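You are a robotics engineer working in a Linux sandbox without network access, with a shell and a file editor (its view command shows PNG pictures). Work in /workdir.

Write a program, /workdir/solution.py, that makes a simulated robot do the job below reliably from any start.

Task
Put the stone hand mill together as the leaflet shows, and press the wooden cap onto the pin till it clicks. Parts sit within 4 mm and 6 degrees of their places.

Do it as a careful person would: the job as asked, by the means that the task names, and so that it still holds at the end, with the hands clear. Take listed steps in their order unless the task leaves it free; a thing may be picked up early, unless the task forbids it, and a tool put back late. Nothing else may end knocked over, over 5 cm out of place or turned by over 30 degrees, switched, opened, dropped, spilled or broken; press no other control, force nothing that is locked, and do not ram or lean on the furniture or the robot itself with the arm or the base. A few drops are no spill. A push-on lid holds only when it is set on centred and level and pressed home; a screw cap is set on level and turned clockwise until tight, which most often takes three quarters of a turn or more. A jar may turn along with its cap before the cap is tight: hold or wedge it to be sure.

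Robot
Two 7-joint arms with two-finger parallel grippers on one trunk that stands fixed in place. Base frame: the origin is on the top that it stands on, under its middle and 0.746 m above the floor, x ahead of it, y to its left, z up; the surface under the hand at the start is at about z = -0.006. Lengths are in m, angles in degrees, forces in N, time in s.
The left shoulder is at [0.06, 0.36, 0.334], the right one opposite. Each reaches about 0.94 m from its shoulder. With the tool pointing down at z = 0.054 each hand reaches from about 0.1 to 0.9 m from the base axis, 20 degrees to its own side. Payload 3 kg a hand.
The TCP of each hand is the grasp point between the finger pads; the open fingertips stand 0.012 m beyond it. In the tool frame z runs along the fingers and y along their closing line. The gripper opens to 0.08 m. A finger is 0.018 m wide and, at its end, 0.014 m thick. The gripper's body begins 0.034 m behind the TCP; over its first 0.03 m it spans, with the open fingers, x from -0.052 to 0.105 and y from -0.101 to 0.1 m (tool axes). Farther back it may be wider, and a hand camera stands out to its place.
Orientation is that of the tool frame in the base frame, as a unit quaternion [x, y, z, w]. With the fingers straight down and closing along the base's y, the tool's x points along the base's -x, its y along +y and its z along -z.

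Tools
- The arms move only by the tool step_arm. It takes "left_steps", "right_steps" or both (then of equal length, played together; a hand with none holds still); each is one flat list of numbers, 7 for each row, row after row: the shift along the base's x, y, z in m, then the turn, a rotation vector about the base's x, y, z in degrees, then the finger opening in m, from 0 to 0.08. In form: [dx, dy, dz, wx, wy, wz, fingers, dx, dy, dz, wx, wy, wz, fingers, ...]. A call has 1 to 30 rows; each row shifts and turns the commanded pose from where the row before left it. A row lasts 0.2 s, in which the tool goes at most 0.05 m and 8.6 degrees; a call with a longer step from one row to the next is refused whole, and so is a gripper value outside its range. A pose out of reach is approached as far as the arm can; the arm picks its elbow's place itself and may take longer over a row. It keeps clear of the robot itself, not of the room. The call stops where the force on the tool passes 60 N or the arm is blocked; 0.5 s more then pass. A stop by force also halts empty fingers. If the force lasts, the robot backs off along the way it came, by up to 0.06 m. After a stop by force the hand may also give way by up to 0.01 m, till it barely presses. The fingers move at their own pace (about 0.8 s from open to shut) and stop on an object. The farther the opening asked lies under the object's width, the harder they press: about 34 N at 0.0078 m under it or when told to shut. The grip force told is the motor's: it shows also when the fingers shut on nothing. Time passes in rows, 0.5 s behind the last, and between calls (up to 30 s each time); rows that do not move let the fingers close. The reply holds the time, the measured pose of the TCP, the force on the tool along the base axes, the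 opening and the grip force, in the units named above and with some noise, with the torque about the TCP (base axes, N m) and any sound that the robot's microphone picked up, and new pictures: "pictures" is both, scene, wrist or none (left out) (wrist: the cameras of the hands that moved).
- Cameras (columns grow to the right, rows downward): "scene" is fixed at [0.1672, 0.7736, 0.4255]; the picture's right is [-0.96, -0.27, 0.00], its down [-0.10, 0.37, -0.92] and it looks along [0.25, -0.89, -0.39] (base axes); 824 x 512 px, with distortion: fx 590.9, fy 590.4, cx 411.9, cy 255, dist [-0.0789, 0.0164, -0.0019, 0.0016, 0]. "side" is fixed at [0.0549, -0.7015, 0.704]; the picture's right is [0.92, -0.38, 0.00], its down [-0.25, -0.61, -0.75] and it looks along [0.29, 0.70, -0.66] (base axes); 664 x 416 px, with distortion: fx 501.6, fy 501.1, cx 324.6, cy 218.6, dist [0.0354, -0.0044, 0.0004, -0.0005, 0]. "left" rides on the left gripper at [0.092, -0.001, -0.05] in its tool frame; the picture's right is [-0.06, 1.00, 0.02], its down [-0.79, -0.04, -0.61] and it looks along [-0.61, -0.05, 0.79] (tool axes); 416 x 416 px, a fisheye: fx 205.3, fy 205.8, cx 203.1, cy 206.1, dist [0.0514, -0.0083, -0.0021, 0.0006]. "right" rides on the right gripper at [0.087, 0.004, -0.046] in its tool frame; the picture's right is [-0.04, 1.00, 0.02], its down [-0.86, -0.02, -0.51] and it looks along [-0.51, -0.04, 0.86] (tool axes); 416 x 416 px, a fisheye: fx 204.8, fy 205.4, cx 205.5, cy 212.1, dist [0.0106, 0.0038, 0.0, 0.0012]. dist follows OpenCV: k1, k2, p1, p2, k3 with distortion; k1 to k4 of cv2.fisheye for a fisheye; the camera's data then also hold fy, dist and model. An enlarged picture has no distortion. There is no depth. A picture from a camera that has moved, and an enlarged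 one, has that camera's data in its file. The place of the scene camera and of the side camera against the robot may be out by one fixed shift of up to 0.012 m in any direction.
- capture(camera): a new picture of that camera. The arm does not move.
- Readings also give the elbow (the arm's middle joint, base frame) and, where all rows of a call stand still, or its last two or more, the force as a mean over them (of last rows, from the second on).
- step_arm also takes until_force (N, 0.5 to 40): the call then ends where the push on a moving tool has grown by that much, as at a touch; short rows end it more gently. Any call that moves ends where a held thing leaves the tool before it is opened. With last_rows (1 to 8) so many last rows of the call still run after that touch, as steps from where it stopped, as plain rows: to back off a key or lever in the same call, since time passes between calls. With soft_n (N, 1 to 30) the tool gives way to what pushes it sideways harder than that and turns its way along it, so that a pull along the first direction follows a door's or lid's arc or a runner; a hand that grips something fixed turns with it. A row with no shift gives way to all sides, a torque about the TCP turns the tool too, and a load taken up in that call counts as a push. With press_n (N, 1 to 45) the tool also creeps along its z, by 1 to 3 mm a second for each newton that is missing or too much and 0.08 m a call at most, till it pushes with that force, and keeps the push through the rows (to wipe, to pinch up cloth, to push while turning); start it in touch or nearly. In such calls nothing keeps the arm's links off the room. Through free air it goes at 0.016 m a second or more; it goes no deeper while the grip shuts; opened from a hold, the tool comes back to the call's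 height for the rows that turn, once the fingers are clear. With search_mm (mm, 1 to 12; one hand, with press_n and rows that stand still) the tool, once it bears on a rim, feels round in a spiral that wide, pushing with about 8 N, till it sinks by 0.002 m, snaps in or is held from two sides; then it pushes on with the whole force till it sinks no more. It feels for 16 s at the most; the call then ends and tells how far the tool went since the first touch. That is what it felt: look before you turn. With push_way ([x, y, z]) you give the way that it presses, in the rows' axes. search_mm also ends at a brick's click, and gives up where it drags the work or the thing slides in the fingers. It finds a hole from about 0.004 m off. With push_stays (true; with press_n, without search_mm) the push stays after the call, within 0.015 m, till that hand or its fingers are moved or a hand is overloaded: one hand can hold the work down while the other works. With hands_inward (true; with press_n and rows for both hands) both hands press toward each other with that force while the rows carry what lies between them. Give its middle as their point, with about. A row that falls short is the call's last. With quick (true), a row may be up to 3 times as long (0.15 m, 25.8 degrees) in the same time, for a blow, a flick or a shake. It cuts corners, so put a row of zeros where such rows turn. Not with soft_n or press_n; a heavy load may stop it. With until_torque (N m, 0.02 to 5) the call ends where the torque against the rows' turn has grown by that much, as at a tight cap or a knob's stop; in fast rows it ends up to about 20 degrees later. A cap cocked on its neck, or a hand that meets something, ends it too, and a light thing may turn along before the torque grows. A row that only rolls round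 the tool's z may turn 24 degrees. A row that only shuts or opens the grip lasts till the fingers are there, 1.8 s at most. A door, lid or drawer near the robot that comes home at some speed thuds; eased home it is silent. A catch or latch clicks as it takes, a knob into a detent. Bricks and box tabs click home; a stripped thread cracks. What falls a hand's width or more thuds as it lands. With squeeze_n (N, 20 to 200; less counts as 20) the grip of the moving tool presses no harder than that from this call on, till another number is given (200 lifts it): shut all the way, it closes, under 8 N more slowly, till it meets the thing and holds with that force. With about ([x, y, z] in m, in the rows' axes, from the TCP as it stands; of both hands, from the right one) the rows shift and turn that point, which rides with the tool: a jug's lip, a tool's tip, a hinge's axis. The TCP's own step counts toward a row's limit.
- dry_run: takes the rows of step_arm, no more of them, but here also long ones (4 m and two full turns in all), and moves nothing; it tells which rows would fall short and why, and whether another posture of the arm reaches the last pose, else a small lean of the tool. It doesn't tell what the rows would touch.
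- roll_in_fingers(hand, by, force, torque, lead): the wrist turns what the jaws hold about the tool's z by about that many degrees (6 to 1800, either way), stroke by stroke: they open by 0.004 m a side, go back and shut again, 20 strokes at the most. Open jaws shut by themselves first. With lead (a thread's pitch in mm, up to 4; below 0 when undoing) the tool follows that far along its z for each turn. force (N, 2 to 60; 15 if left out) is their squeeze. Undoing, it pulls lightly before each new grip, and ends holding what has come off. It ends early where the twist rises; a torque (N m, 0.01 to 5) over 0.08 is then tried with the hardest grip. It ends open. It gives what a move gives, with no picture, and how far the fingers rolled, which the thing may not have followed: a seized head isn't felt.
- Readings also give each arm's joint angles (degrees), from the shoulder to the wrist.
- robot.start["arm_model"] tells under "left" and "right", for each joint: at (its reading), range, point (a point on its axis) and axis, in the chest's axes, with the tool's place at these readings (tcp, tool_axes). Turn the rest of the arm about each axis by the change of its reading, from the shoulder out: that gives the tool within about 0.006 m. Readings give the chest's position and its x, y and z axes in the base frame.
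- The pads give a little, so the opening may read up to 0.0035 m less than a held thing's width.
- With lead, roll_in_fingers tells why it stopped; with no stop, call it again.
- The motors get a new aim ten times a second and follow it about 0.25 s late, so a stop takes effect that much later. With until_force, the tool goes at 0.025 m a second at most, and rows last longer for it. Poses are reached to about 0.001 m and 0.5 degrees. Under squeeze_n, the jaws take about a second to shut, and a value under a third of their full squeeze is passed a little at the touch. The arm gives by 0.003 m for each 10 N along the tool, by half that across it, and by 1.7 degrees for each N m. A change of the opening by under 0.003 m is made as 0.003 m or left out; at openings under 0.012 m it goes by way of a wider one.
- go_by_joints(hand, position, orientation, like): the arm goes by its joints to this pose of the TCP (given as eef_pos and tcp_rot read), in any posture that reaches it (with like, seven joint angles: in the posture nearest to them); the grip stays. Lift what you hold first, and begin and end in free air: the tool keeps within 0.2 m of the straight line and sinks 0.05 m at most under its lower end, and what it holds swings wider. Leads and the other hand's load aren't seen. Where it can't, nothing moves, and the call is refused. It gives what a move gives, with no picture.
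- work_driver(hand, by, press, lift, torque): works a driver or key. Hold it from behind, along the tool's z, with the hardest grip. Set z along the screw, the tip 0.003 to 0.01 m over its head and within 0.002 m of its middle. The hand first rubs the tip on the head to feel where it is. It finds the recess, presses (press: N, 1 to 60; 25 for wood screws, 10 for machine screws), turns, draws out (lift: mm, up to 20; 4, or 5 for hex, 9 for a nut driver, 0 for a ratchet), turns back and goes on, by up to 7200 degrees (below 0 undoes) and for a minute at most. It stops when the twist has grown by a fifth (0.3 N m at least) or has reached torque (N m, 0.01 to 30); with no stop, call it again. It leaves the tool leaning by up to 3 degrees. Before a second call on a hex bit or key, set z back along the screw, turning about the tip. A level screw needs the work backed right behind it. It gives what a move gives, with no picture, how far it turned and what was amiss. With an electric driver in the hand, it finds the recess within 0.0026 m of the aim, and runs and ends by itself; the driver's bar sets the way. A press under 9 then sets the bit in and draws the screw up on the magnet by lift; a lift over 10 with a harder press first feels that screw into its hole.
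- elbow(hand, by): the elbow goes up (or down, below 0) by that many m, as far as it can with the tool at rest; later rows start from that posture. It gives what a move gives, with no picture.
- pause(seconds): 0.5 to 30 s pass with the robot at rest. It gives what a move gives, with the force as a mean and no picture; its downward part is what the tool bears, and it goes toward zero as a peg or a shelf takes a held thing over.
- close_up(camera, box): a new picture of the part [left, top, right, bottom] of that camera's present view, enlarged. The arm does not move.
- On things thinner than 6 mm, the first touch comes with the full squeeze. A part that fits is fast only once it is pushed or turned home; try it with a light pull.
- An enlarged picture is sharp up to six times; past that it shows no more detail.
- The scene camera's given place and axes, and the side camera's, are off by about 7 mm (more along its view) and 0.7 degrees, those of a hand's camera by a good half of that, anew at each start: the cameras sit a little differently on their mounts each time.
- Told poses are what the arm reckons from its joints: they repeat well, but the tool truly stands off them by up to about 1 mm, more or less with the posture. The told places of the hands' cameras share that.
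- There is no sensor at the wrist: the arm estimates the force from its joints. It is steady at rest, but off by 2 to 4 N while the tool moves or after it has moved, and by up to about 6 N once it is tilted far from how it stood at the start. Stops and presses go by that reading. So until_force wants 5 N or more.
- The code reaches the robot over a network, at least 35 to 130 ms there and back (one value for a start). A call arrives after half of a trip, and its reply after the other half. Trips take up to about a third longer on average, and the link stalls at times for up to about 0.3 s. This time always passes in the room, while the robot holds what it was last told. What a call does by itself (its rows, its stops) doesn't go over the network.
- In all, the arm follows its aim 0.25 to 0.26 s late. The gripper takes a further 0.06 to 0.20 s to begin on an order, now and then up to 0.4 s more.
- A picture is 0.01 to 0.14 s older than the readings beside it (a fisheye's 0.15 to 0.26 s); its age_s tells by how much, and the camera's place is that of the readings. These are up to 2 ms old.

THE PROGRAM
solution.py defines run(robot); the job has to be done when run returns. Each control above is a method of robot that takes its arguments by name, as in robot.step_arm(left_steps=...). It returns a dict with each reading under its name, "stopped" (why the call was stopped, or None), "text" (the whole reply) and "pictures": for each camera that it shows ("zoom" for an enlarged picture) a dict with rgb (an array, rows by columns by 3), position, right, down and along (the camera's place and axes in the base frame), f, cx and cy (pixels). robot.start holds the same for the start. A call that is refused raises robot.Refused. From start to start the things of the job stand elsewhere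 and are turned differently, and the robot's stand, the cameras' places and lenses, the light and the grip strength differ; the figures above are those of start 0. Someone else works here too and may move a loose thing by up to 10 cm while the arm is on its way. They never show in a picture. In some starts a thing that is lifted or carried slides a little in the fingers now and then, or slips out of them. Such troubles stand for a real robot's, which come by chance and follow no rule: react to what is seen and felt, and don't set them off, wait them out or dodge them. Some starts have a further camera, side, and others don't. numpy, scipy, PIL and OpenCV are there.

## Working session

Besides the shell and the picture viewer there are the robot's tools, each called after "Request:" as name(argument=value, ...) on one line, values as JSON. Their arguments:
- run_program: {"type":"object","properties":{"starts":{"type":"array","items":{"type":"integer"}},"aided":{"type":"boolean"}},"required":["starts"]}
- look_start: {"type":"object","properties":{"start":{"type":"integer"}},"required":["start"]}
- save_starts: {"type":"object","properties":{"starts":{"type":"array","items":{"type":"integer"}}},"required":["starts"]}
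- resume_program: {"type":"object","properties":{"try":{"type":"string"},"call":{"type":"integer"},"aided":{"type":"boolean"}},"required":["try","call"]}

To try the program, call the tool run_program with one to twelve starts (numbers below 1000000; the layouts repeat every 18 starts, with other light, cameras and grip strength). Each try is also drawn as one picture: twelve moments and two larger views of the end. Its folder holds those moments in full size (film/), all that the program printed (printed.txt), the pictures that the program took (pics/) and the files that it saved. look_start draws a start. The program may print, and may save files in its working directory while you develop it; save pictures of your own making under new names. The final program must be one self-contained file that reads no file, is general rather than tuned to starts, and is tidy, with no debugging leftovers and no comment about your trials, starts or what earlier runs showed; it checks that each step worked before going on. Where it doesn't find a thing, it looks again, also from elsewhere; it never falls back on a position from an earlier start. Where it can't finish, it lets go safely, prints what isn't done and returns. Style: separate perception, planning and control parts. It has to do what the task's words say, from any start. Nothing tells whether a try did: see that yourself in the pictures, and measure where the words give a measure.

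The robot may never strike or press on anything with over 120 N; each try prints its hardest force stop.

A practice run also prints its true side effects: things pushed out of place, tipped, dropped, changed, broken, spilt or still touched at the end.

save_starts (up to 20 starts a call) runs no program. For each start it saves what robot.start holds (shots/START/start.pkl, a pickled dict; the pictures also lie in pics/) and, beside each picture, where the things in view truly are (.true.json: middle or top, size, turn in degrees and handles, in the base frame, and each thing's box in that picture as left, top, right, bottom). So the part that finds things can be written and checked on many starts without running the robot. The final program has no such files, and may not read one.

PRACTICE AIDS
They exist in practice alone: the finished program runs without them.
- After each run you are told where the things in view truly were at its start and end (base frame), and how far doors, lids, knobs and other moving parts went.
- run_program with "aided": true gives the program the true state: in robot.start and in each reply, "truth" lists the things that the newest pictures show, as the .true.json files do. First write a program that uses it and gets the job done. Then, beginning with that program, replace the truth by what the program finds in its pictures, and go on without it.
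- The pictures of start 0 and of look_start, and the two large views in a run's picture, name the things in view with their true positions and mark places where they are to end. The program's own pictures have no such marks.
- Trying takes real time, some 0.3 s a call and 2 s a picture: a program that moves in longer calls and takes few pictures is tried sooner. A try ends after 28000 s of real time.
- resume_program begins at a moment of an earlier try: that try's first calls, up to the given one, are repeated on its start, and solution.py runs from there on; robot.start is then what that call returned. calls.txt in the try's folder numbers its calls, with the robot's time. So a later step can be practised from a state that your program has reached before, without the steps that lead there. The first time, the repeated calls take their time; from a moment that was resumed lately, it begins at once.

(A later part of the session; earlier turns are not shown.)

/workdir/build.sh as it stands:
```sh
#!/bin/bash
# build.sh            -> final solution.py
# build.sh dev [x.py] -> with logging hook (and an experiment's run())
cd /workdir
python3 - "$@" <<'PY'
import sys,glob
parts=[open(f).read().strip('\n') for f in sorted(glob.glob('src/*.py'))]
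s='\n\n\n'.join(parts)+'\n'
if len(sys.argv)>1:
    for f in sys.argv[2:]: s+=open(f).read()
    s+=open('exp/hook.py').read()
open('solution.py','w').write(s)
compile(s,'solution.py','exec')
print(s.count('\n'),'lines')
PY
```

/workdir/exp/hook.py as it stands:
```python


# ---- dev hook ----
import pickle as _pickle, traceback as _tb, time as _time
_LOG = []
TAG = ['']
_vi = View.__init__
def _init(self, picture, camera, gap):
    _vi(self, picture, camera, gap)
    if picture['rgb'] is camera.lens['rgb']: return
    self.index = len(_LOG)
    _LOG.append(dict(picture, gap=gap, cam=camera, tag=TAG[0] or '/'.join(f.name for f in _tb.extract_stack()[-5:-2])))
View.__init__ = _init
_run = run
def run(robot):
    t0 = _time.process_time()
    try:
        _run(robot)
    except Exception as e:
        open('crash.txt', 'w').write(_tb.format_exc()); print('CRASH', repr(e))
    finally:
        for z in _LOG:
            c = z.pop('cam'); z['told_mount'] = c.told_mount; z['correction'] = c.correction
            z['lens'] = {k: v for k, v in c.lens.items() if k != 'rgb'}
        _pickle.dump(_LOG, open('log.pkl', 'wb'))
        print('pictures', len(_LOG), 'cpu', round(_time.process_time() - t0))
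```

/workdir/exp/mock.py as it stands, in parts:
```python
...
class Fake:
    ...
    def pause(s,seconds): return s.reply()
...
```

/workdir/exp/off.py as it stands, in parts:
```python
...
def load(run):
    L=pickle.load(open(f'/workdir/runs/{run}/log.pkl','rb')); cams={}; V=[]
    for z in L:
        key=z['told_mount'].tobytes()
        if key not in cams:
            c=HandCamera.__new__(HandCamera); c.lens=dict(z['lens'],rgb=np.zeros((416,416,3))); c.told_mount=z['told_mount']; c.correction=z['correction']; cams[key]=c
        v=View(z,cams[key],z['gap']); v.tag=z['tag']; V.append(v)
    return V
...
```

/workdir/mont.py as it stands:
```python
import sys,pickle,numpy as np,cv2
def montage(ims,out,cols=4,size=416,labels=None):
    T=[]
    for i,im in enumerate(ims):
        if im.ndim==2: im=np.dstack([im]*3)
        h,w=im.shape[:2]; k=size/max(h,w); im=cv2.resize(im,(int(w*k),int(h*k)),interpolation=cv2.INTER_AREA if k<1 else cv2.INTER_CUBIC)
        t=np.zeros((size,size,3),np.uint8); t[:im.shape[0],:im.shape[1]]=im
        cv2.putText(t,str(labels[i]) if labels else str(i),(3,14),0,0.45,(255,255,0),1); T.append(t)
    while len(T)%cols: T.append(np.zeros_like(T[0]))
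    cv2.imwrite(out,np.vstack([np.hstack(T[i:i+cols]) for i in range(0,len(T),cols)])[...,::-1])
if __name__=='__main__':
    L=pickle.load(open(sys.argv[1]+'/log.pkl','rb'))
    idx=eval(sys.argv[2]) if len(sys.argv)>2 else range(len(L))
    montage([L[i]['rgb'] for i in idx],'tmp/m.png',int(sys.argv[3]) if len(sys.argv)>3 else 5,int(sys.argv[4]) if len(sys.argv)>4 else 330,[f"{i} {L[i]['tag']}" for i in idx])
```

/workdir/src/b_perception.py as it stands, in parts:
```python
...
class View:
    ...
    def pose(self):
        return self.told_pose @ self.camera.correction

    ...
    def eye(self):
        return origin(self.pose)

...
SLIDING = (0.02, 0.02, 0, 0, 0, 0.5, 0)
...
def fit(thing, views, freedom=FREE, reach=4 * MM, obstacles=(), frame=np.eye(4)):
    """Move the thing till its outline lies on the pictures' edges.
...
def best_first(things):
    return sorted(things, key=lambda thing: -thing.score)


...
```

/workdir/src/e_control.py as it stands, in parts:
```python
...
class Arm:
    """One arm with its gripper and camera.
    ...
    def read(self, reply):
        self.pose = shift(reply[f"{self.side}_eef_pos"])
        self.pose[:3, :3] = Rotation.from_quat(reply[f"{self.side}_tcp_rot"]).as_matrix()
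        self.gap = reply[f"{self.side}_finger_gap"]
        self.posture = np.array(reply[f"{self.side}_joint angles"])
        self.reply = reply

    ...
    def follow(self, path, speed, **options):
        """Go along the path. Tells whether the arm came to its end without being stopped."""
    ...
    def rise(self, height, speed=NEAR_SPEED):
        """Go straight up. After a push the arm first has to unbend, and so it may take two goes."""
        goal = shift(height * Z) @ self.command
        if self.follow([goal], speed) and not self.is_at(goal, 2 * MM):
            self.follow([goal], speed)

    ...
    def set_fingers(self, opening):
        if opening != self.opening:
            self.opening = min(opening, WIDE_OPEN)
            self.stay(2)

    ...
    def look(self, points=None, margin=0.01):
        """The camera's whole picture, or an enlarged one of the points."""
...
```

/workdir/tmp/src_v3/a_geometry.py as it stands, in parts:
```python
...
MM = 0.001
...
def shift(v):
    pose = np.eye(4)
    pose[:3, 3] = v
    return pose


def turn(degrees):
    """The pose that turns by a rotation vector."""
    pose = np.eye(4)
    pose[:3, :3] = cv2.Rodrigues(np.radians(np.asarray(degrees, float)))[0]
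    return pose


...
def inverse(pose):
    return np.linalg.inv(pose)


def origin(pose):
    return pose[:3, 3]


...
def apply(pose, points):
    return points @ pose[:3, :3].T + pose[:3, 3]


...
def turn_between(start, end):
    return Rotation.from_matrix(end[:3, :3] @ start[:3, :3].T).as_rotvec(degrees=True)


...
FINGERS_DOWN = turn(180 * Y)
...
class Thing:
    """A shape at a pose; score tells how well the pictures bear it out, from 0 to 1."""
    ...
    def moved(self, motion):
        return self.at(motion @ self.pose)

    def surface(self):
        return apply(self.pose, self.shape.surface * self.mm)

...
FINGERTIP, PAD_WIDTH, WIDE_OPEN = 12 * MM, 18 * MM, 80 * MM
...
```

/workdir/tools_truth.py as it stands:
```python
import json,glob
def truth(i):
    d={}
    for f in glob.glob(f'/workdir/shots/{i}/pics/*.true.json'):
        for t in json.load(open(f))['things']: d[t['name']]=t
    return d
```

```bash
cd /workdir && cat > exp/e15.py <<'EOF'


def run(robot):
    np.set_printoptions(suppress=True, linewidth=200, precision=1, floatmode='fixed')
    arm = Arm(robot, 'right'); arm.opening = 0.064
    def d(): r = arm.reply; return f"z{r['right_eef_pos'][2]*1e3:.1f} g{r['right_finger_gap']*1e3:.1f} G{r['right_gripper_force']:.0f} F{r['right_wrist_force'][2]:.0f} {'OUT' if r['stopped'] else ''}"
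    P = arm.pose.copy(); top = 0.0340
    stone = Thing('stone', shift([0.2985, 0.2053, 0.0021]) @ turn(104 * Z), 1.06)
    def sag(load):
        v = arm.look(apply(arm.pose, load.surface()), 0.01); t = load.moved(arm.pose)
        f = best_first(fit(t.moved(arm.pose @ turn(a * X) @ inverse(arm.pose)), [v], (4 * MM, 2 * MM, 4 * MM, .1, .1, .1, 0), 4 * MM, [], v.tool) for a in (-8, -4, 0, 4, 8))[0]
        return f"tilt {f.tilt:.1f} q{f.score:.2f}"
    for depth in (26, 24, 22, 20, 18, 16):
        T = shift((top - depth * MM + FINGERTIP - P[2, 3]) * Z) @ P
        arm.follow([T], 0.02); arm.follow([T], 0.02)
        arm.set_fingers(0); out = [d()]; load = stone.moved(inverse(arm.pose)); out.append(sag(load))
        arm.rise(0.04); out += [d(), sag(load)]
        U = arm.command
        for v in (X, Y, Z):
            arm.follow([shift(0.04 * v) @ U], 0.2); arm.follow([U], 0.2)
        arm.read(robot.pause(seconds=20))
        out += [d(), sag(load)]
        print(depth, ' | '.join(out))
        if arm.gap < 0.045: break
        arm.follow([T], 0.02); arm.set_fingers(0.064)
EOF
./build.sh dev exp/e15.py
```

```text
2098 lines
```

Request:
resume_program(try="030_start62", call=208, aided=true)

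```text
start 62: the program ran to its end; ended at 519 s after 80 calls; force stops 0; side effects: none; picture: runs/032_start62/film.png
truly, at the start (base frame, m): stone mill base middle [0.355, -0.033, 0.023], turned -94.0 degrees; steel pivot pin middle [0.404, -0.229, 0.038], turned 27.0 degrees; upper millstone middle [0.3, 0.205, 0.018], turned 104.0 degrees; wooden bridge middle [0.326, -0.417, 0.001], turned 170.0 degrees; wooden mill handle middle [0.278, -0.252, 0.052], turned 58.0 degrees; wooden pin cap middle [0.235, -0.361, 0.004], turned 167.0 degrees; beech socket board middle [0.362, -0.283, 0.005], turned -83.0 degrees; hand mill leaflet middle [0.616, 0.004, 0.124], turned -84.0 degrees; square beech board middle [0.275, 0.187, -0.003], turned -86.0 degrees
truly, at the end (base frame, m): stone mill base middle [0.355, -0.033, 0.023], turned -94.0 degrees; steel pivot pin middle [0.354, -0.034, 0.063], turned 38.0 degrees; upper millstone middle [0.337, 0.212, 0.018], turned 103.0 degrees; wooden bridge middle [0.326, -0.417, 0.001], turned 170.0 degrees; wooden mill handle middle [0.278, -0.252, 0.052], turned 58.0 degrees; wooden pin cap middle [0.235, -0.361, 0.004], turned 167.0 degrees; square beech board middle [0.275, 0.187, -0.003], turned -86.0 degrees; hand mill leaflet middle [0.616, 0.004, 0.124], turned -84.0 degrees
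26 z19.5 g51.2 G21 F-2  | tilt 6.4 q0.32 | z60.0 g52.5 G21 F-15  | tilt 4.9 q0.78 | z59.5 g52.5 G21 F-13  | tilt 4.9 q0.76
24 z21.7 g51.2 G21 F-2  | tilt 0.1 q0.79 | z61.2 g52.5 G20 F-14  | tilt 5.1 q0.77 | z61.8 g52.5 G21 F-12  | tilt 5.2 q0.76
22 z23.9 g51.2 G21 F-1  | tilt 8.4 q0.27 | z63.4 g52.5 G21 F-14  | tilt 4.6 q0.75 | z63.8 g52.5 G22 F-13  | tilt 4.6 q0.76
20 z26.6 g51.2 G20 F1  | tilt 0.1 q0.80 | z66.0 g53.8 G21 F-10  | tilt 14.9 q0.75 | z66.1 g0.0 G13 F-0  | tilt 4.0 q0.22
pictures 12 cpu 3
```

```bash
cd /workdir && cat > exp/e16.py <<'EOF'


def run(robot):
    np.set_printoptions(suppress=True, linewidth=200, precision=1, floatmode='fixed')
    arm = Arm(robot, 'right'); arm.set_fingers(0.05)
    top = np.array([0.3545, -0.033, 0.0978])
    R = turn(20 * Z) @ FINGERS_DOWN; y = R[:3, 1]
    def pose(back, z): return shift(top + y * (arm.gap / 2 + back * MM) + z * MM * Z) @ R
    arm.follow([pose(36, 60)], 0.15); arm.follow([pose(36, 8)], 0.1)
    for z in (8, 0, -6, -12, -16, -20, -23, -26, -29, -32):
        arm.follow([pose(36, z)], 0.04)
        arm.follow([pose(5, z)], 0.004, until_force=5)
        r = robot.pause(seconds=0.5); arm.read(r)
        print(z, f"back {((origin(arm.pose) - top) @ y - arm.gap / 2) * 1e3 - 4.2:.1f} F {np.array(r['right_wrist_force']) @ y:.1f} z {(arm.pose[2,3]-top[2])*1e3:.1f}")
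        arm.follow([pose(36, z)], 0.04)
    for z in (8,):
        arm.follow([pose(36, z)], 0.04); arm.follow([pose(5, z)], 0.004, until_force=5)
        print(z, f"back {((origin(arm.pose) - top) @ y - arm.gap / 2) * 1e3 - 4.2:.1f}")
    arm.follow([pose(36, 8), pose(36, -25)], 0.04); arm.follow([pose(36, -42)], 0.004, until_force=6); print('palm', (arm.pose[2,3]-top[2])*1e3)
    arm.rise(0.08)
EOF
./build.sh dev exp/e16.py
```

```text
2093 lines
```

Request:
resume_program(try="030_start62", call=198, aided=true)

```text
start 62: the program ran to its end; ended at 436 s after 50 calls; force stops 0; side effects: none; picture: runs/033_start62/film.png
truly, at the start (base frame, m): stone mill base middle [0.355, -0.033, 0.023], turned -94.0 degrees; steel pivot pin middle [0.404, -0.229, 0.038], turned 27.0 degrees; upper millstone middle [0.3, 0.205, 0.018], turned 104.0 degrees; wooden bridge middle [0.326, -0.417, 0.001], turned 170.0 degrees; wooden mill handle middle [0.278, -0.252, 0.052], turned 58.0 degrees; wooden pin cap middle [0.235, -0.361, 0.004], turned 167.0 degrees; beech socket board middle [0.362, -0.283, 0.005], turned -83.0 degrees; hand mill leaflet middle [0.616, 0.004, 0.124], turned -84.0 degrees; square beech board middle [0.275, 0.187, -0.003], turned -86.0 degrees
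truly, at the end (base frame, m): stone mill base middle [0.358, -0.041, 0.023], turned -94.0 degrees; steel pivot pin middle [0.358, -0.041, 0.063], turned 41.0 degrees; upper millstone middle [0.3, 0.205, 0.018], turned 104.0 degrees; wooden bridge middle [0.326, -0.417, 0.001], turned 170.0 degrees; wooden mill handle middle [0.278, -0.252, 0.052], turned 58.0 degrees; wooden pin cap middle [0.235, -0.361, 0.004], turned 167.0 degrees; square beech board middle [0.275, 0.187, -0.003], turned -86.0 degrees; hand mill leaflet middle [0.616, 0.004, 0.124], turned -84.0 degrees; beech socket board middle [0.362, -0.283, 0.005], turned -83.0 degrees
8 back 11.7 F 3.8 z 8.0
0 back 11.5 F 2.7 z -0.7
-6 back 11.3 F 3.1 z -6.1
-12 back 13.4 F 1.3 z -11.7
-16 back 15.2 F 2.7 z -15.5
-20 back 16.4 F 0.1 z -20.2
-23 back 16.5 F 1.0 z -23.1
-26 back 15.5 F 3.3 z -26.1
-29 back 15.3 F 2.3 z -28.7
-32 back 21.6 F 0.4 z -31.6
8 back 2.6
palm -33.4
pictures 0 cpu 0
```

```bash
cd /workdir && cat src/b_perception.py; cat exp/off.py
```

```text
# ======================================================================================
# Perception
# ======================================================================================

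EDGE_CONTRAST = 0.02
DIRECTIONS = 12
VIEW_SLACK = 0.3 * MM


def camera_pose(picture):
    pose = shift(picture["position"])
    axes = np.column_stack([picture["right"], picture["down"], picture["along"]])
    pose[:3, :3] = Rotation.from_matrix(axes).as_matrix()
    return pose


def lens_project(lens, points):
    """Pixels of points given in the camera's frame."""
    centre = np.array([lens["cx"], lens["cy"]])
    if lens.get("model") != "fisheye":
        return points[..., :2] / np.maximum(points[..., 2:], 1e-4) * lens["f"] + centre
    angle = np.arctan2(length(points[..., :2]), points[..., 2])[..., None]
    bent = angle * np.polyval([*lens["dist"][::-1], 1], np.minimum(angle, 1.4) ** 2)
    return unit(points[..., :2]) * bent * [lens["f"], lens["fy"]] + centre


def sample(image, pixels):
    pixels = np.clip(pixels, -1e4, 1e4).astype(np.float32)
    return cv2.remap(image, pixels[..., 0], pixels[..., 1], cv2.INTER_LINEAR)


def peak_offset(before, peak, after):
    return np.clip(0.5 * (before - after) / np.minimum(before - 2 * peak + after, -1e-9), -1, 1)


class HandCamera:
    """A hand's camera: its told place on the tool, and the correction that calibration finds."""

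    def __init__(self, picture, tool):
        self.lens = picture
        self.told_mount = inverse(tool) @ camera_pose(picture)
        self.correction = np.eye(4)

    @property
    def mount(self):
        return self.told_mount @ self.correction

    def preview(self, tool, gap):
        """A view that tells what the camera would see from a tool pose."""
        right, down, along, position = (tool @ self.told_mount)[:3].T
        return View(dict(self.lens, right=right, down=down, along=along, position=position), self, gap)

    def frame(self, tool, points, margin):
        """The square part of the camera's picture that holds the points with a margin round them."""
        local = to_local(tool @ self.mount, points)
        pixels = lens_project(self.lens, local)
        size = min(self.lens["rgb"].shape[:2])
        half = np.ptp(pixels, axis=0).max() / 2 + self.lens["f"] * margin / length(local).min()
        half = np.clip(half, size / 14, size / 3)
        centre = np.clip((pixels.min(0) + pixels.max(0)) / 2, half, size - half)
        return [int(v) for v in (*(centre - half), *(centre + half))]


class View:
    """One picture of a hand camera."""

    def __init__(self, picture, camera, gap):
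        self.picture, self.camera, self.gap = picture, camera, gap
        self.told_pose = camera_pose(picture)
        self.tool = self.told_pose @ inverse(camera.told_mount)
        self.size = np.array(picture["rgb"].shape[1::-1])

    @property
    def pose(self):
        return self.told_pose @ self.camera.correction

    @property
    def eye(self):
        return origin(self.pose)

    def project(self, points):
        return lens_project(self.picture, to_local(self.pose, points))

    def on_level(self, pixels, height):
        """Where the rays through pixels of an enlarged picture meet a level plane."""
        flat = (pixels - [self.picture["cx"], self.picture["cy"]]) / self.picture["f"]
        rays = np.column_stack([flat, np.ones(len(flat))]) @ self.pose[:3, :3].T
        return self.eye + rays * (height - self.eye[2]) / rays[:, 2:]

    def linearise(self, points, tangents):
        """Pixels of edge points, their change per metre of shift, and the edges' normals."""
        pixels = self.project(points[:, None] + np.vstack([0 * Z, 1e-4 * np.eye(3)]))
        rate = (pixels[:, 1:] - pixels[:, :1]) / 1e-4
        along = unit(np.einsum("ni,nij->nj", tangents, rate))
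        return pixels[:, 0], rate, along[:, ::-1] * [-1, 1]

    def shows(self, points, obstacles=()):
        """Which points lie in the picture, hidden neither by the hand nor by the obstacles."""
        pixels = self.project(points)
        shown = ((pixels > 4) & (pixels < self.size - 5)).all(1)
        shown &= unit(points - self.eye) @ axis(self.pose) > 0.5
        for frame, low, high in [*finger_boxes(self.gap), PALM_BOX]:
            eye = to_local(self.tool @ frame, self.eye)
            rays = to_local(self.tool @ frame, points) - eye + 1e-12
            near, far = (low - 0.7 * MM - eye) / rays, (high + 0.7 * MM - eye) / rays
            enter, leave = np.minimum(near, far).max(1), np.maximum(near, far).min(1)
            shown &= ~((enter < leave) & (enter < 1) & (leave > 0))
        steps = np.cumsum(np.linspace(1, 9, 28))[:, None] * MM
        for thing in obstacles:
            trail = points[shown, None] + unit(self.eye - points[shown])[:, None] * steps
            near = length(trail - thing.middle) < thing.extent
            near[near] = thing.distance(trail[near]) < -0.15 * MM
            shown[shown] = ~near.any(1)
        return shown

    @cached_property
    def colour(self):
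        return cv2.GaussianBlur(self.picture["rgb"].astype(np.float32), (0, 0), 0.9)

    @cached_property
    def tensor(self):
        """Products of the colour gradients (xx, xy, yy), relative to the brightness nearby."""
        level = 8 * (cv2.GaussianBlur(self.colour.mean(2), (0, 0), 8)[..., None] + 15)
        gx = cv2.Sobel(self.colour, cv2.CV_32F, 1, 0) / level
        gy = cv2.Sobel(self.colour, cv2.CV_32F, 0, 1) / level
        gx, gy = (2 * g - g.mean(2, keepdims=True) for g in (gx, gy))
        return np.dstack([(gx * gx).mean(2), (gx * gy).mean(2), (gy * gy).mean(2)])

    @staticmethod
    def contrast(tensor, nx, ny):
        """The strength of an edge with this normal; edges that run another way count for nothing."""
        xx, xy, yy = np.moveaxis(tensor, -1, 0)
        across = xx * nx * nx + 2 * xy * nx * ny + yy * ny * ny
        return np.sqrt(np.maximum(across - 5 * (xx + yy - across), 0))

    def profiles(self, pixels, normals, offsets):
        """Edge strength at offsets along each normal, averaged over a short piece of the edge."""
        line = pixels[:, None] + normals[:, None] * offsets[:, None]
        along = normals[:, None, ::-1] * [-1, 1]
        tensor = sum(sample(self.tensor, line + k * along) for k in (-1.5, 0, 1.5)) / 3
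        return self.contrast(tensor, normals[:, :1], normals[:, 1:])

    @cached_property
    def edge_maps(self):
        """For each direction, how surely such an edge passes within a pixel or so."""
        maps = []
        for angle in np.arange(DIRECTIONS) * np.pi / DIRECTIONS:
            strength = self.contrast(self.tensor, np.cos(angle), np.sin(angle)).astype(np.float32)
            usual = cv2.GaussianBlur(strength, (0, 0), 7)
            sure = strength / (strength + usual + EDGE_CONTRAST)
            maps.append(cv2.GaussianBlur(cv2.dilate(sure, np.ones((3, 3))), (0, 0), 0.6))
        return np.array(maps)


def visible_outline(thing, view, obstacles):
    points, tangents = thing.outline(view.eye)
    shown = view.shows(points, [thing, *obstacles])
    return points[shown], tangents[shown]


def match_edges(view, points, tangents, reach):
    """For each outline point: its offset to the picture's edge nearby (pixels), how sure that
    edge is, and how the offset changes when the point shifts."""
    pixels, rate, normals = view.linearise(points, tangents)
    gain = np.einsum("nij,nj->ni", rate, normals)
    span = np.clip(reach * np.median(length(gain)), 2, 40)
    offsets = np.arange(-np.ceil(span) - 1, np.ceil(span) + 2)
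    strength = view.profiles(pixels, normals, offsets)
    before, middle, after = strength[:, :-2], strength[:, 1:-1], strength[:, 2:]
    sure = middle / (middle + EDGE_CONTRAST) * ((middle >= before) & (middle > after))
    best = np.arange(len(points)), (sure * np.exp(-(offsets[1:-1] / span) ** 2)).argmax(1)
    return offsets[1:-1][best[1]] + peak_offset(before[best], middle[best], after[best]), sure[best], gain, span


def agreement(thing, views, nudges, obstacles):
    """How much of the thing's visible outline lies on edges of the pictures, from 0 to 1."""
    marks = []
    for view, nudge in zip(views, nudges):
        points, tangents = visible_outline(thing, view, obstacles)
        if len(points) >= 8:
            offset, sure, _, span = match_edges(view, points + nudge, tangents, 0.8 * MM)
            marks.append(np.minimum(2 * sure, 1) * np.exp(-(offset / (0.6 * span)) ** 2))
    return float(np.concatenate(marks).mean()) if marks else 0.0


FREE = (0.02, 0.02, 0.02, 0.5, 0.5, 0.5, 0)
SLIDING = (0.02, 0.02, 0, 0, 0, 0.5, 0)
LEVEL_AND_SIZE = (0.02, 0.02, 0.02, 0, 0, 0.5, 0.1)


def fit(thing, views, freedom=FREE, reach=4 * MM, obstacles=(), frame=np.eye(4)):
    """Move the thing till its outline lies on the pictures' edges.

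    freedom tells how far it is expected to shift (m) and turn (rad) along the axes of frame,
    and to change in size. The arm's poses are a little off, so each of several views gets a nudge of its own."""
    spread = np.diag(np.array(freedom, float))
    spread[:3], spread[3:6] = frame[:3, :3] @ spread[:3], frame[:3, :3] @ spread[3:6]
    slack = VIEW_SLACK * (len(views) > 1)
    travelled, nudges = np.zeros(7 + 3 * len(views)), np.zeros((len(views), 3))
    for window in np.geomspace(reach, 0.7 * MM, 9):
        rows, offsets, weights, spans = [], [], [], []
        for view, nudge, own in zip(views, nudges, np.eye(len(views))):
            points, tangents = visible_outline(thing, view, obstacles)
            if len(points) < 8:
                continue
            offset, sure, gain, span = match_edges(view, points + nudge, tangents, window)
            arm = points - thing.middle
            rates = np.column_stack([gain, np.cross(arm, gain), dot(arm, gain)]) @ spread
            rows.append(np.column_stack([rates, np.kron(own, slack * gain)]))
            offsets.append(offset)
            weights.append(0.2 * sure ** 2)
            spans.append(np.full(len(points), span))
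        if not rows:
            return replace(thing, score=0.0)
        rows, offsets, weights, spans = map(np.concatenate, (rows, offsets, weights, spans))
        step = np.zeros_like(travelled)
        for softness in (1, 0.5, 0.3, 0.3):
            weighted = rows.T * weights / (1 + ((offsets - rows @ step) / (softness * spans)) ** 2) ** 2
            step = np.linalg.solve(weighted @ rows + np.eye(len(step)), weighted @ offsets - travelled)
        travelled += step
        change, nudges = spread @ step[:7], slack * travelled[7:].reshape(-1, 3)
        grown = replace(thing, scale=thing.scale * (1 + change[6]))
        thing = grown.moved(shift(thing.middle + change[:3]) @ turn(np.degrees(change[3:6])) @ shift(-grown.middle))
    return replace(thing, score=agreement(thing, views, nudges, obstacles))


def sweep(guesses, spots, shifts, views, obstacles=()):
    """Try each guess, moved to each spot and by each small shift; the best matches come first."""
    found = []
    detail = 48 if len(guesses) > 30 else 96
    shifts = shifts.astype(np.float32)
    for spot in spots:
        things = [guess.moved(shift(spot)) for guess in guesses]
        top = things[0].middle + Z * min(things[0].extent, 0.03)
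        seeing = [view for view in views if view.shows(top[None], obstacles)[0]]
        seeing = sorted(seeing, key=lambda view: length(view.eye - spot) / view.picture["f"])[:4]
        if len(seeing) < min(2, len(views)):
            continue
        total = np.full((len(things), len(shifts)), 0.15)
        for view in seeing:
            outlines = [np.stack(thing.outline(view.eye)) for thing in things]
            points, tangents = np.concatenate(
                [line[:, np.linspace(0, line.shape[1] - 1, detail).astype(int)] for line in outlines], 1)
            pixels, rate, normals = view.linearise(points, tangents)
            way = np.round(np.arctan2(normals[:, 1], normals[:, 0]) / np.pi * DIRECTIONS).astype(int) % DIRECTIONS
            column, row = (np.clip((pixels[:, i:i + 1] + 0.5).astype(np.float32)
                                   + rate[..., i].astype(np.float32) @ shifts.T, 0, view.size[i] - 1).astype(np.int32)
                           for i in (0, 1))
            marks = view.edge_maps.ravel()[(way[:, None] * view.size[1] + row) * view.size[0] + column]
            total += marks.reshape(len(things), detail, -1).mean(1)
        total /= len(seeing) + 0.5
        for i in np.argsort(-total.max(1))[:4]:
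            found.append(replace(things[i].moved(shift(shifts[total[i].argmax()])), score=total[i].max()))
    return best_first(found)


def best_first(things):
    return sorted(things, key=lambda thing: -thing.score)


def distinct(things, spacing, count):
    kept = []
    for thing in things:
        if all(length(thing.middle - other.middle) > spacing for other in kept):
            kept.append(thing)
        if len(kept) == count:
            break
    return kept


def match_speckles(views, centre, radius, reach):
    """Pixels of the same patches of a stone's speckled top in all views: (patch, view, 2)."""
    pitch, half = 0.4 * MM, 22
    ticks = span_of(radius + reach + 0.012, pitch)
    ground = centre + np.dstack([*np.meshgrid(ticks, ticks), np.zeros((len(ticks),) * 2)])
    pitch, slack = ticks[1] - ticks[0], round(reach / pitch)
    flats = []
    for view in views:
        grey = np.log(sample(view.colour, view.project(ground)).mean(2) + 10)
        flats.append(np.clip(grey - cv2.GaussianBlur(grey, (0, 0), 4), -0.1, 0.1))
    patches = []
    for k, angle in enumerate(np.radians(np.arange(0, 360, 15))):
        out = np.array([np.cos(angle), np.sin(angle)]) * radius * (1 - 0.2 * (k % 2))
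        x, y = np.round(len(ticks) // 2 + out / pitch).astype(int)
        patch, wide = flats[0][y - half:y + half + 1, x - half:x + half + 1], half + slack
        pixels = []
        for view, flat in zip(views, flats):
            match = cv2.matchTemplate(flat[y - wide:y + wide + 1, x - wide:x + wide + 1], patch, cv2.TM_CCOEFF_NORMED)
            i, j = np.add(cv2.minMaxLoc(match[1:-1, 1:-1])[3], 1)
            if match[j, i] > 0.5:
                moved = [i + peak_offset(*match[j, i - 1:i + 2]) - slack,
                         j + peak_offset(*match[j - 1:j + 2, i]) - slack, 0]
                pixels.append(view.project(ground[y, x] + np.array(moved) * pitch))
        if len(pixels) == len(views):
            patches.append(pixels)
    return np.array(patches)


def calibrate(camera, views, centre, radius, height_known):
    """Correct the camera's place so that its views of a level speckled face agree.

    Returns the face's height, or None if they cannot be made to agree."""
    def scatter(values):
        camera.correction = shift(values[:3] * MM) @ turn(values[3:6])
        points = np.array([view.on_level(patches[:, k], values[6] * MM)[:, :2] for k, view in enumerate(views)])
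        return np.concatenate([(points - points.mean(0)).ravel() / MM, 0.05 * values[:3], 0.5 * values[3:6],
                               20 * height_known * (values[6:] - centre[2] / MM)])

    camera.correction = np.eye(4)
    values = np.array([0, 0, 0, 0, 0, 0, centre[2] / MM])
    for reach in (32 * MM, 3 * MM):
        patches = match_speckles(views, np.array([*centre[:2], values[6] * MM]), radius, reach)
        if len(patches) < 6:
            break
        values = least_squares(scatter, values, loss="soft_l1", f_scale=0.2).x
        error = np.median(np.abs(scatter(values)))
    else:
        if error < 0.3:
            return values[6] * MM
    camera.correction = np.eye(4)
    return None


import sys,pickle,time,glob; sys.path.insert(0,'/workdir')
exec('\n'.join(open(f).read() for f in sorted(glob.glob('/workdir/src/*.py'))))
from mont import montage
from tools_truth import truth
np.set_printoptions(suppress=True,linewidth=200,precision=4)
def draw(view,things,obs=(),k=2):
    im=view.picture['rgb'].astype(np.float32); im=np.clip(im*(120/np.median(im.mean(2)+1))**0.7,0,255).astype(np.uint8)
    im=cv2.resize(im,None,fx=k,fy=k,interpolation=cv2.INTER_CUBIC)
    for t in things:
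        p,_=visible_outline(t,view,[o for o in obs if o is not t])
        for u in view.project(p): cv2.circle(im,tuple(np.round(((u+.5)*k-.5)*8).astype(int)),8,(0,255,0),-1,cv2.LINE_AA,3)
    return im
def desc(t): return 'None' if t is None else f"{t.kind} o={np.round(origin(t.pose)*1e3,1)} mid={np.round(t.middle*1e3,1)} yaw={heading(t.pose[:3,0]):.1f} tilt={t.tilt:.1f} s={t.scale:.4f} score={t.score:.2f}"
def load(run):
    L=pickle.load(open(f'/workdir/runs/{run}/log.pkl','rb')); cams={}; V=[]
    for z in L:
        key=z['told_mount'].tobytes()
        if key not in cams:
            c=HandCamera.__new__(HandCamera); c.lens=dict(z['lens'],rgb=np.zeros((416,416,3))); c.told_mount=z['told_mount']; c.correction=z['correction']; cams[key]=c
        v=View(z,cams[key],z['gap']); v.tag=z['tag']; V.append(v)
    return V
def tr(i): return {k.split()[-1] if 'board' not in k else k.split()[0]:v for k,v in truth(i%18).items()}
```

```bash
cd /workdir && cat > exp/k17.py <<'EOF'
exec(open('exp/off.py').read())
np.set_printoptions(precision=2)
import os
for run in sorted(r for r in os.listdir('runs') if r[:3] in ('030',)):
    V=load(run); out=[]
    for i,v in enumerate(V):
        if 'confirm' in v.tag or 'sight' in v.tag:
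            for k,p,s,q in v.picture.get('fits',[]):
                if q<0.58:
                    t=Thing(k,p,s); a=fit(t,[v],SLIDING,1.5*MM); b=best_first(fit(t,[v],(0.02,0.02,0.5*MM,0,0,0.5,0),r*MM) for r in (1.5,3))[0]
                    out.append(f"{i}{k[0]} {q:.2f}/{a.score:.2f}>{b.score:.2f} {np.round((b.middle-t.middle)*1e3,1)}")
    print(run,[np.round(np.r_[origin(c.correction)*1e3,turn_between(np.eye(4),c.correction)],1) for c in {id(v.camera):v.camera for v in V}.values()]); print('  ',' | '.join(out[:7]))
EOF
python3 exp/k17.py; grep -B8 "no longer" runs/030_start54/trace.txt | cut -c1-160;  grep -B8 -A22 "no way" runs/030_start73/trace.txt | grep -v " ask " | cut -c1-160
```

```text
030_start54 [array([ 3.3,  1.9, -7. , -0. ,  0.4, -0.4]), array([ 1.9,  0.6, -1.9,  0.1,  0.3, -0.7])]
   69c 0.07/0.07>0.07 [ 0.2  0.2 -0. ]
030_start62 [array([-0.1, -4.5,  4.7,  0.1,  0.2,  0. ]), array([ 2.7, -0.7,  3.1,  0.3, -0.2,  0.3])]
   53s 0.44/0.44>0.80 [ 0.7  0.3 -0.8] | 64s 0.38/0.38>0.80 [ 1.   0.4 -1. ] | 75s 0.36/0.36>0.81 [ 1.   0.4 -1.1] | 86s 0.52/0.52>0.80 [ 0.4  0.3 -0.6] | 97s 0.47/0.46>0.80 [ 0.6  0.3 -0.7] | 115s 0.42/0.42>0.81 [ 0.7  0.3 -0.8] | 133s 0.39/0.39>0.81 [ 0.7  0.3 -0.9]
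030_start68 [array([ 0.6, -1.4, -3.2,  0.1,  0.2, -0.3]), array([-2.6, -4.9, -6.9,  0.5, -0.3, -0.4])]
   
030_start72 [array([-2. ,  3.7, -1.1, -0.2,  0.2,  0.5]), array([ 3.3, -0.9, -0.9, -0.2,  0.1,  0.6])]
   53s 0.56/0.56>0.76 [ 0.2 -0.4  0.7] | 87h 0.56/0.56>0.61 [-0.4 -0.2 -0.5]
030_start73 [array([ 2.3, -0.4, -3.2, -0.7, -0.4,  0.5]), array([ 3.5, -0.2, -1.5, -0.2,  0.1,  0.5])]
   
030_start75 [array([ 2.4, -4.8,  2.9, -0. ,  0. ,  0.3]), array([ 1.9, -3. ,  8.4,  0.3,  0.3, -0.7])]
   
030_start76 [array([-3.5, -0.9, -0.4,  0.2, -0.1,  0. ]), array([-1.5,  1.8, -6.2, -0.1,  0.3,  0.5])]
   
030_start79 [array([-1.7,  3.2, -0.4, -0.4, -0.2, -0.1]), array([-3.4,  0.4, -0.3, -0.2,  0.4, -0.6])]
   
[423s c284 p68]   refine stone([262.1  -4.9  60.5] y72 t0.2 q0.72) 2.7s
[423s c284 p68] > advance cap
[423s c284 p68]   choose Plan(right cost 0.7 grip 0.6 lean 0>1 final -> cap([262.9  -5.5  93.8] y69 t0.0 q0.86)) 0.5s
[423s c284 p68] > pick right cap([ 423.1 -251.4    5.1] y3 t0.8 q0.86)
[432s c285 p68]     r  ask [0. 0. 0.] err [0.2 0.1 0.2] z 161.3 F [ 1.3  0.  -0.1] gap 37.7  
[434s c286 p68]     r J 2.3s dq 7 [ 26  -4  -9 160  -1  24  15] ask [ 150.8 -232.3  -29.8] err [ 0.2 -0.1  0.2] z 131.5 F [ 0.6  0.2 -0.5] gap 37.7  
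[436s c287 p68]     r  ask [ -0.1   0.  -91.3] err [ 0.2 -0.   0. ] z 40.1 F [ 0.7 -0.6 -0.2] gap 37.7  
[436s c289 p69]   track cap([ 425.9 -253.1    5.1] y3 t0.8 q0.07) 0.1s
[436s c289 p69] !! the cap is no longer where it was
[595s c393 p94]   refine base([353.9  97.1  28.4] y-9 t0.0 q0.71) 1.6s
[595s c393 p94]   refine bridge([354.5  97.   80.5] y69 t179.0 q0.67) 1.2s
[595s c393 p94]   refine stone([354.6  97.2  66.7] y69 t0.1 q0.68) 2.4s
[595s c393 p94] > advance cap
[595s c393 p94] !! there is no way to take hold of the cap
[595s c393 p94] > locate cap
[634s c406 p97]   identify cap([ 190.9 -253.2    9.8] y-4 t0.1 q0.91) 4.7s
[634s c406 p97] > review
[651s c416 p100]   refine base([353.9  97.7  28.4] y-9 t0.0 q0.79) 1.7s
[651s c416 p100]   refine bridge([354.6  97.7  79.8] y70 t179.7 q0.71) 1.2s
[651s c416 p100]   refine stone([354.5  97.6  66.3] y70 t0.2 q0.72) 2.6s
[651s c416 p100] > advance cap
[651s c416 p100]   choose Plan(right cost 22.2 grip 3.5 lean 55>55 stage -> cap([160.  -54.1  10.5] y-64 t0.0 q0.91)) 19.4s
[651s c416 p100] > pick right cap([ 190.9 -253.2    9.8] y-4 t0.1 q0.91)
[683s c422 p101]   track cap([ 190.5 -253.3    9.8] y-3 t0.1 q0.95) 0.1s
```

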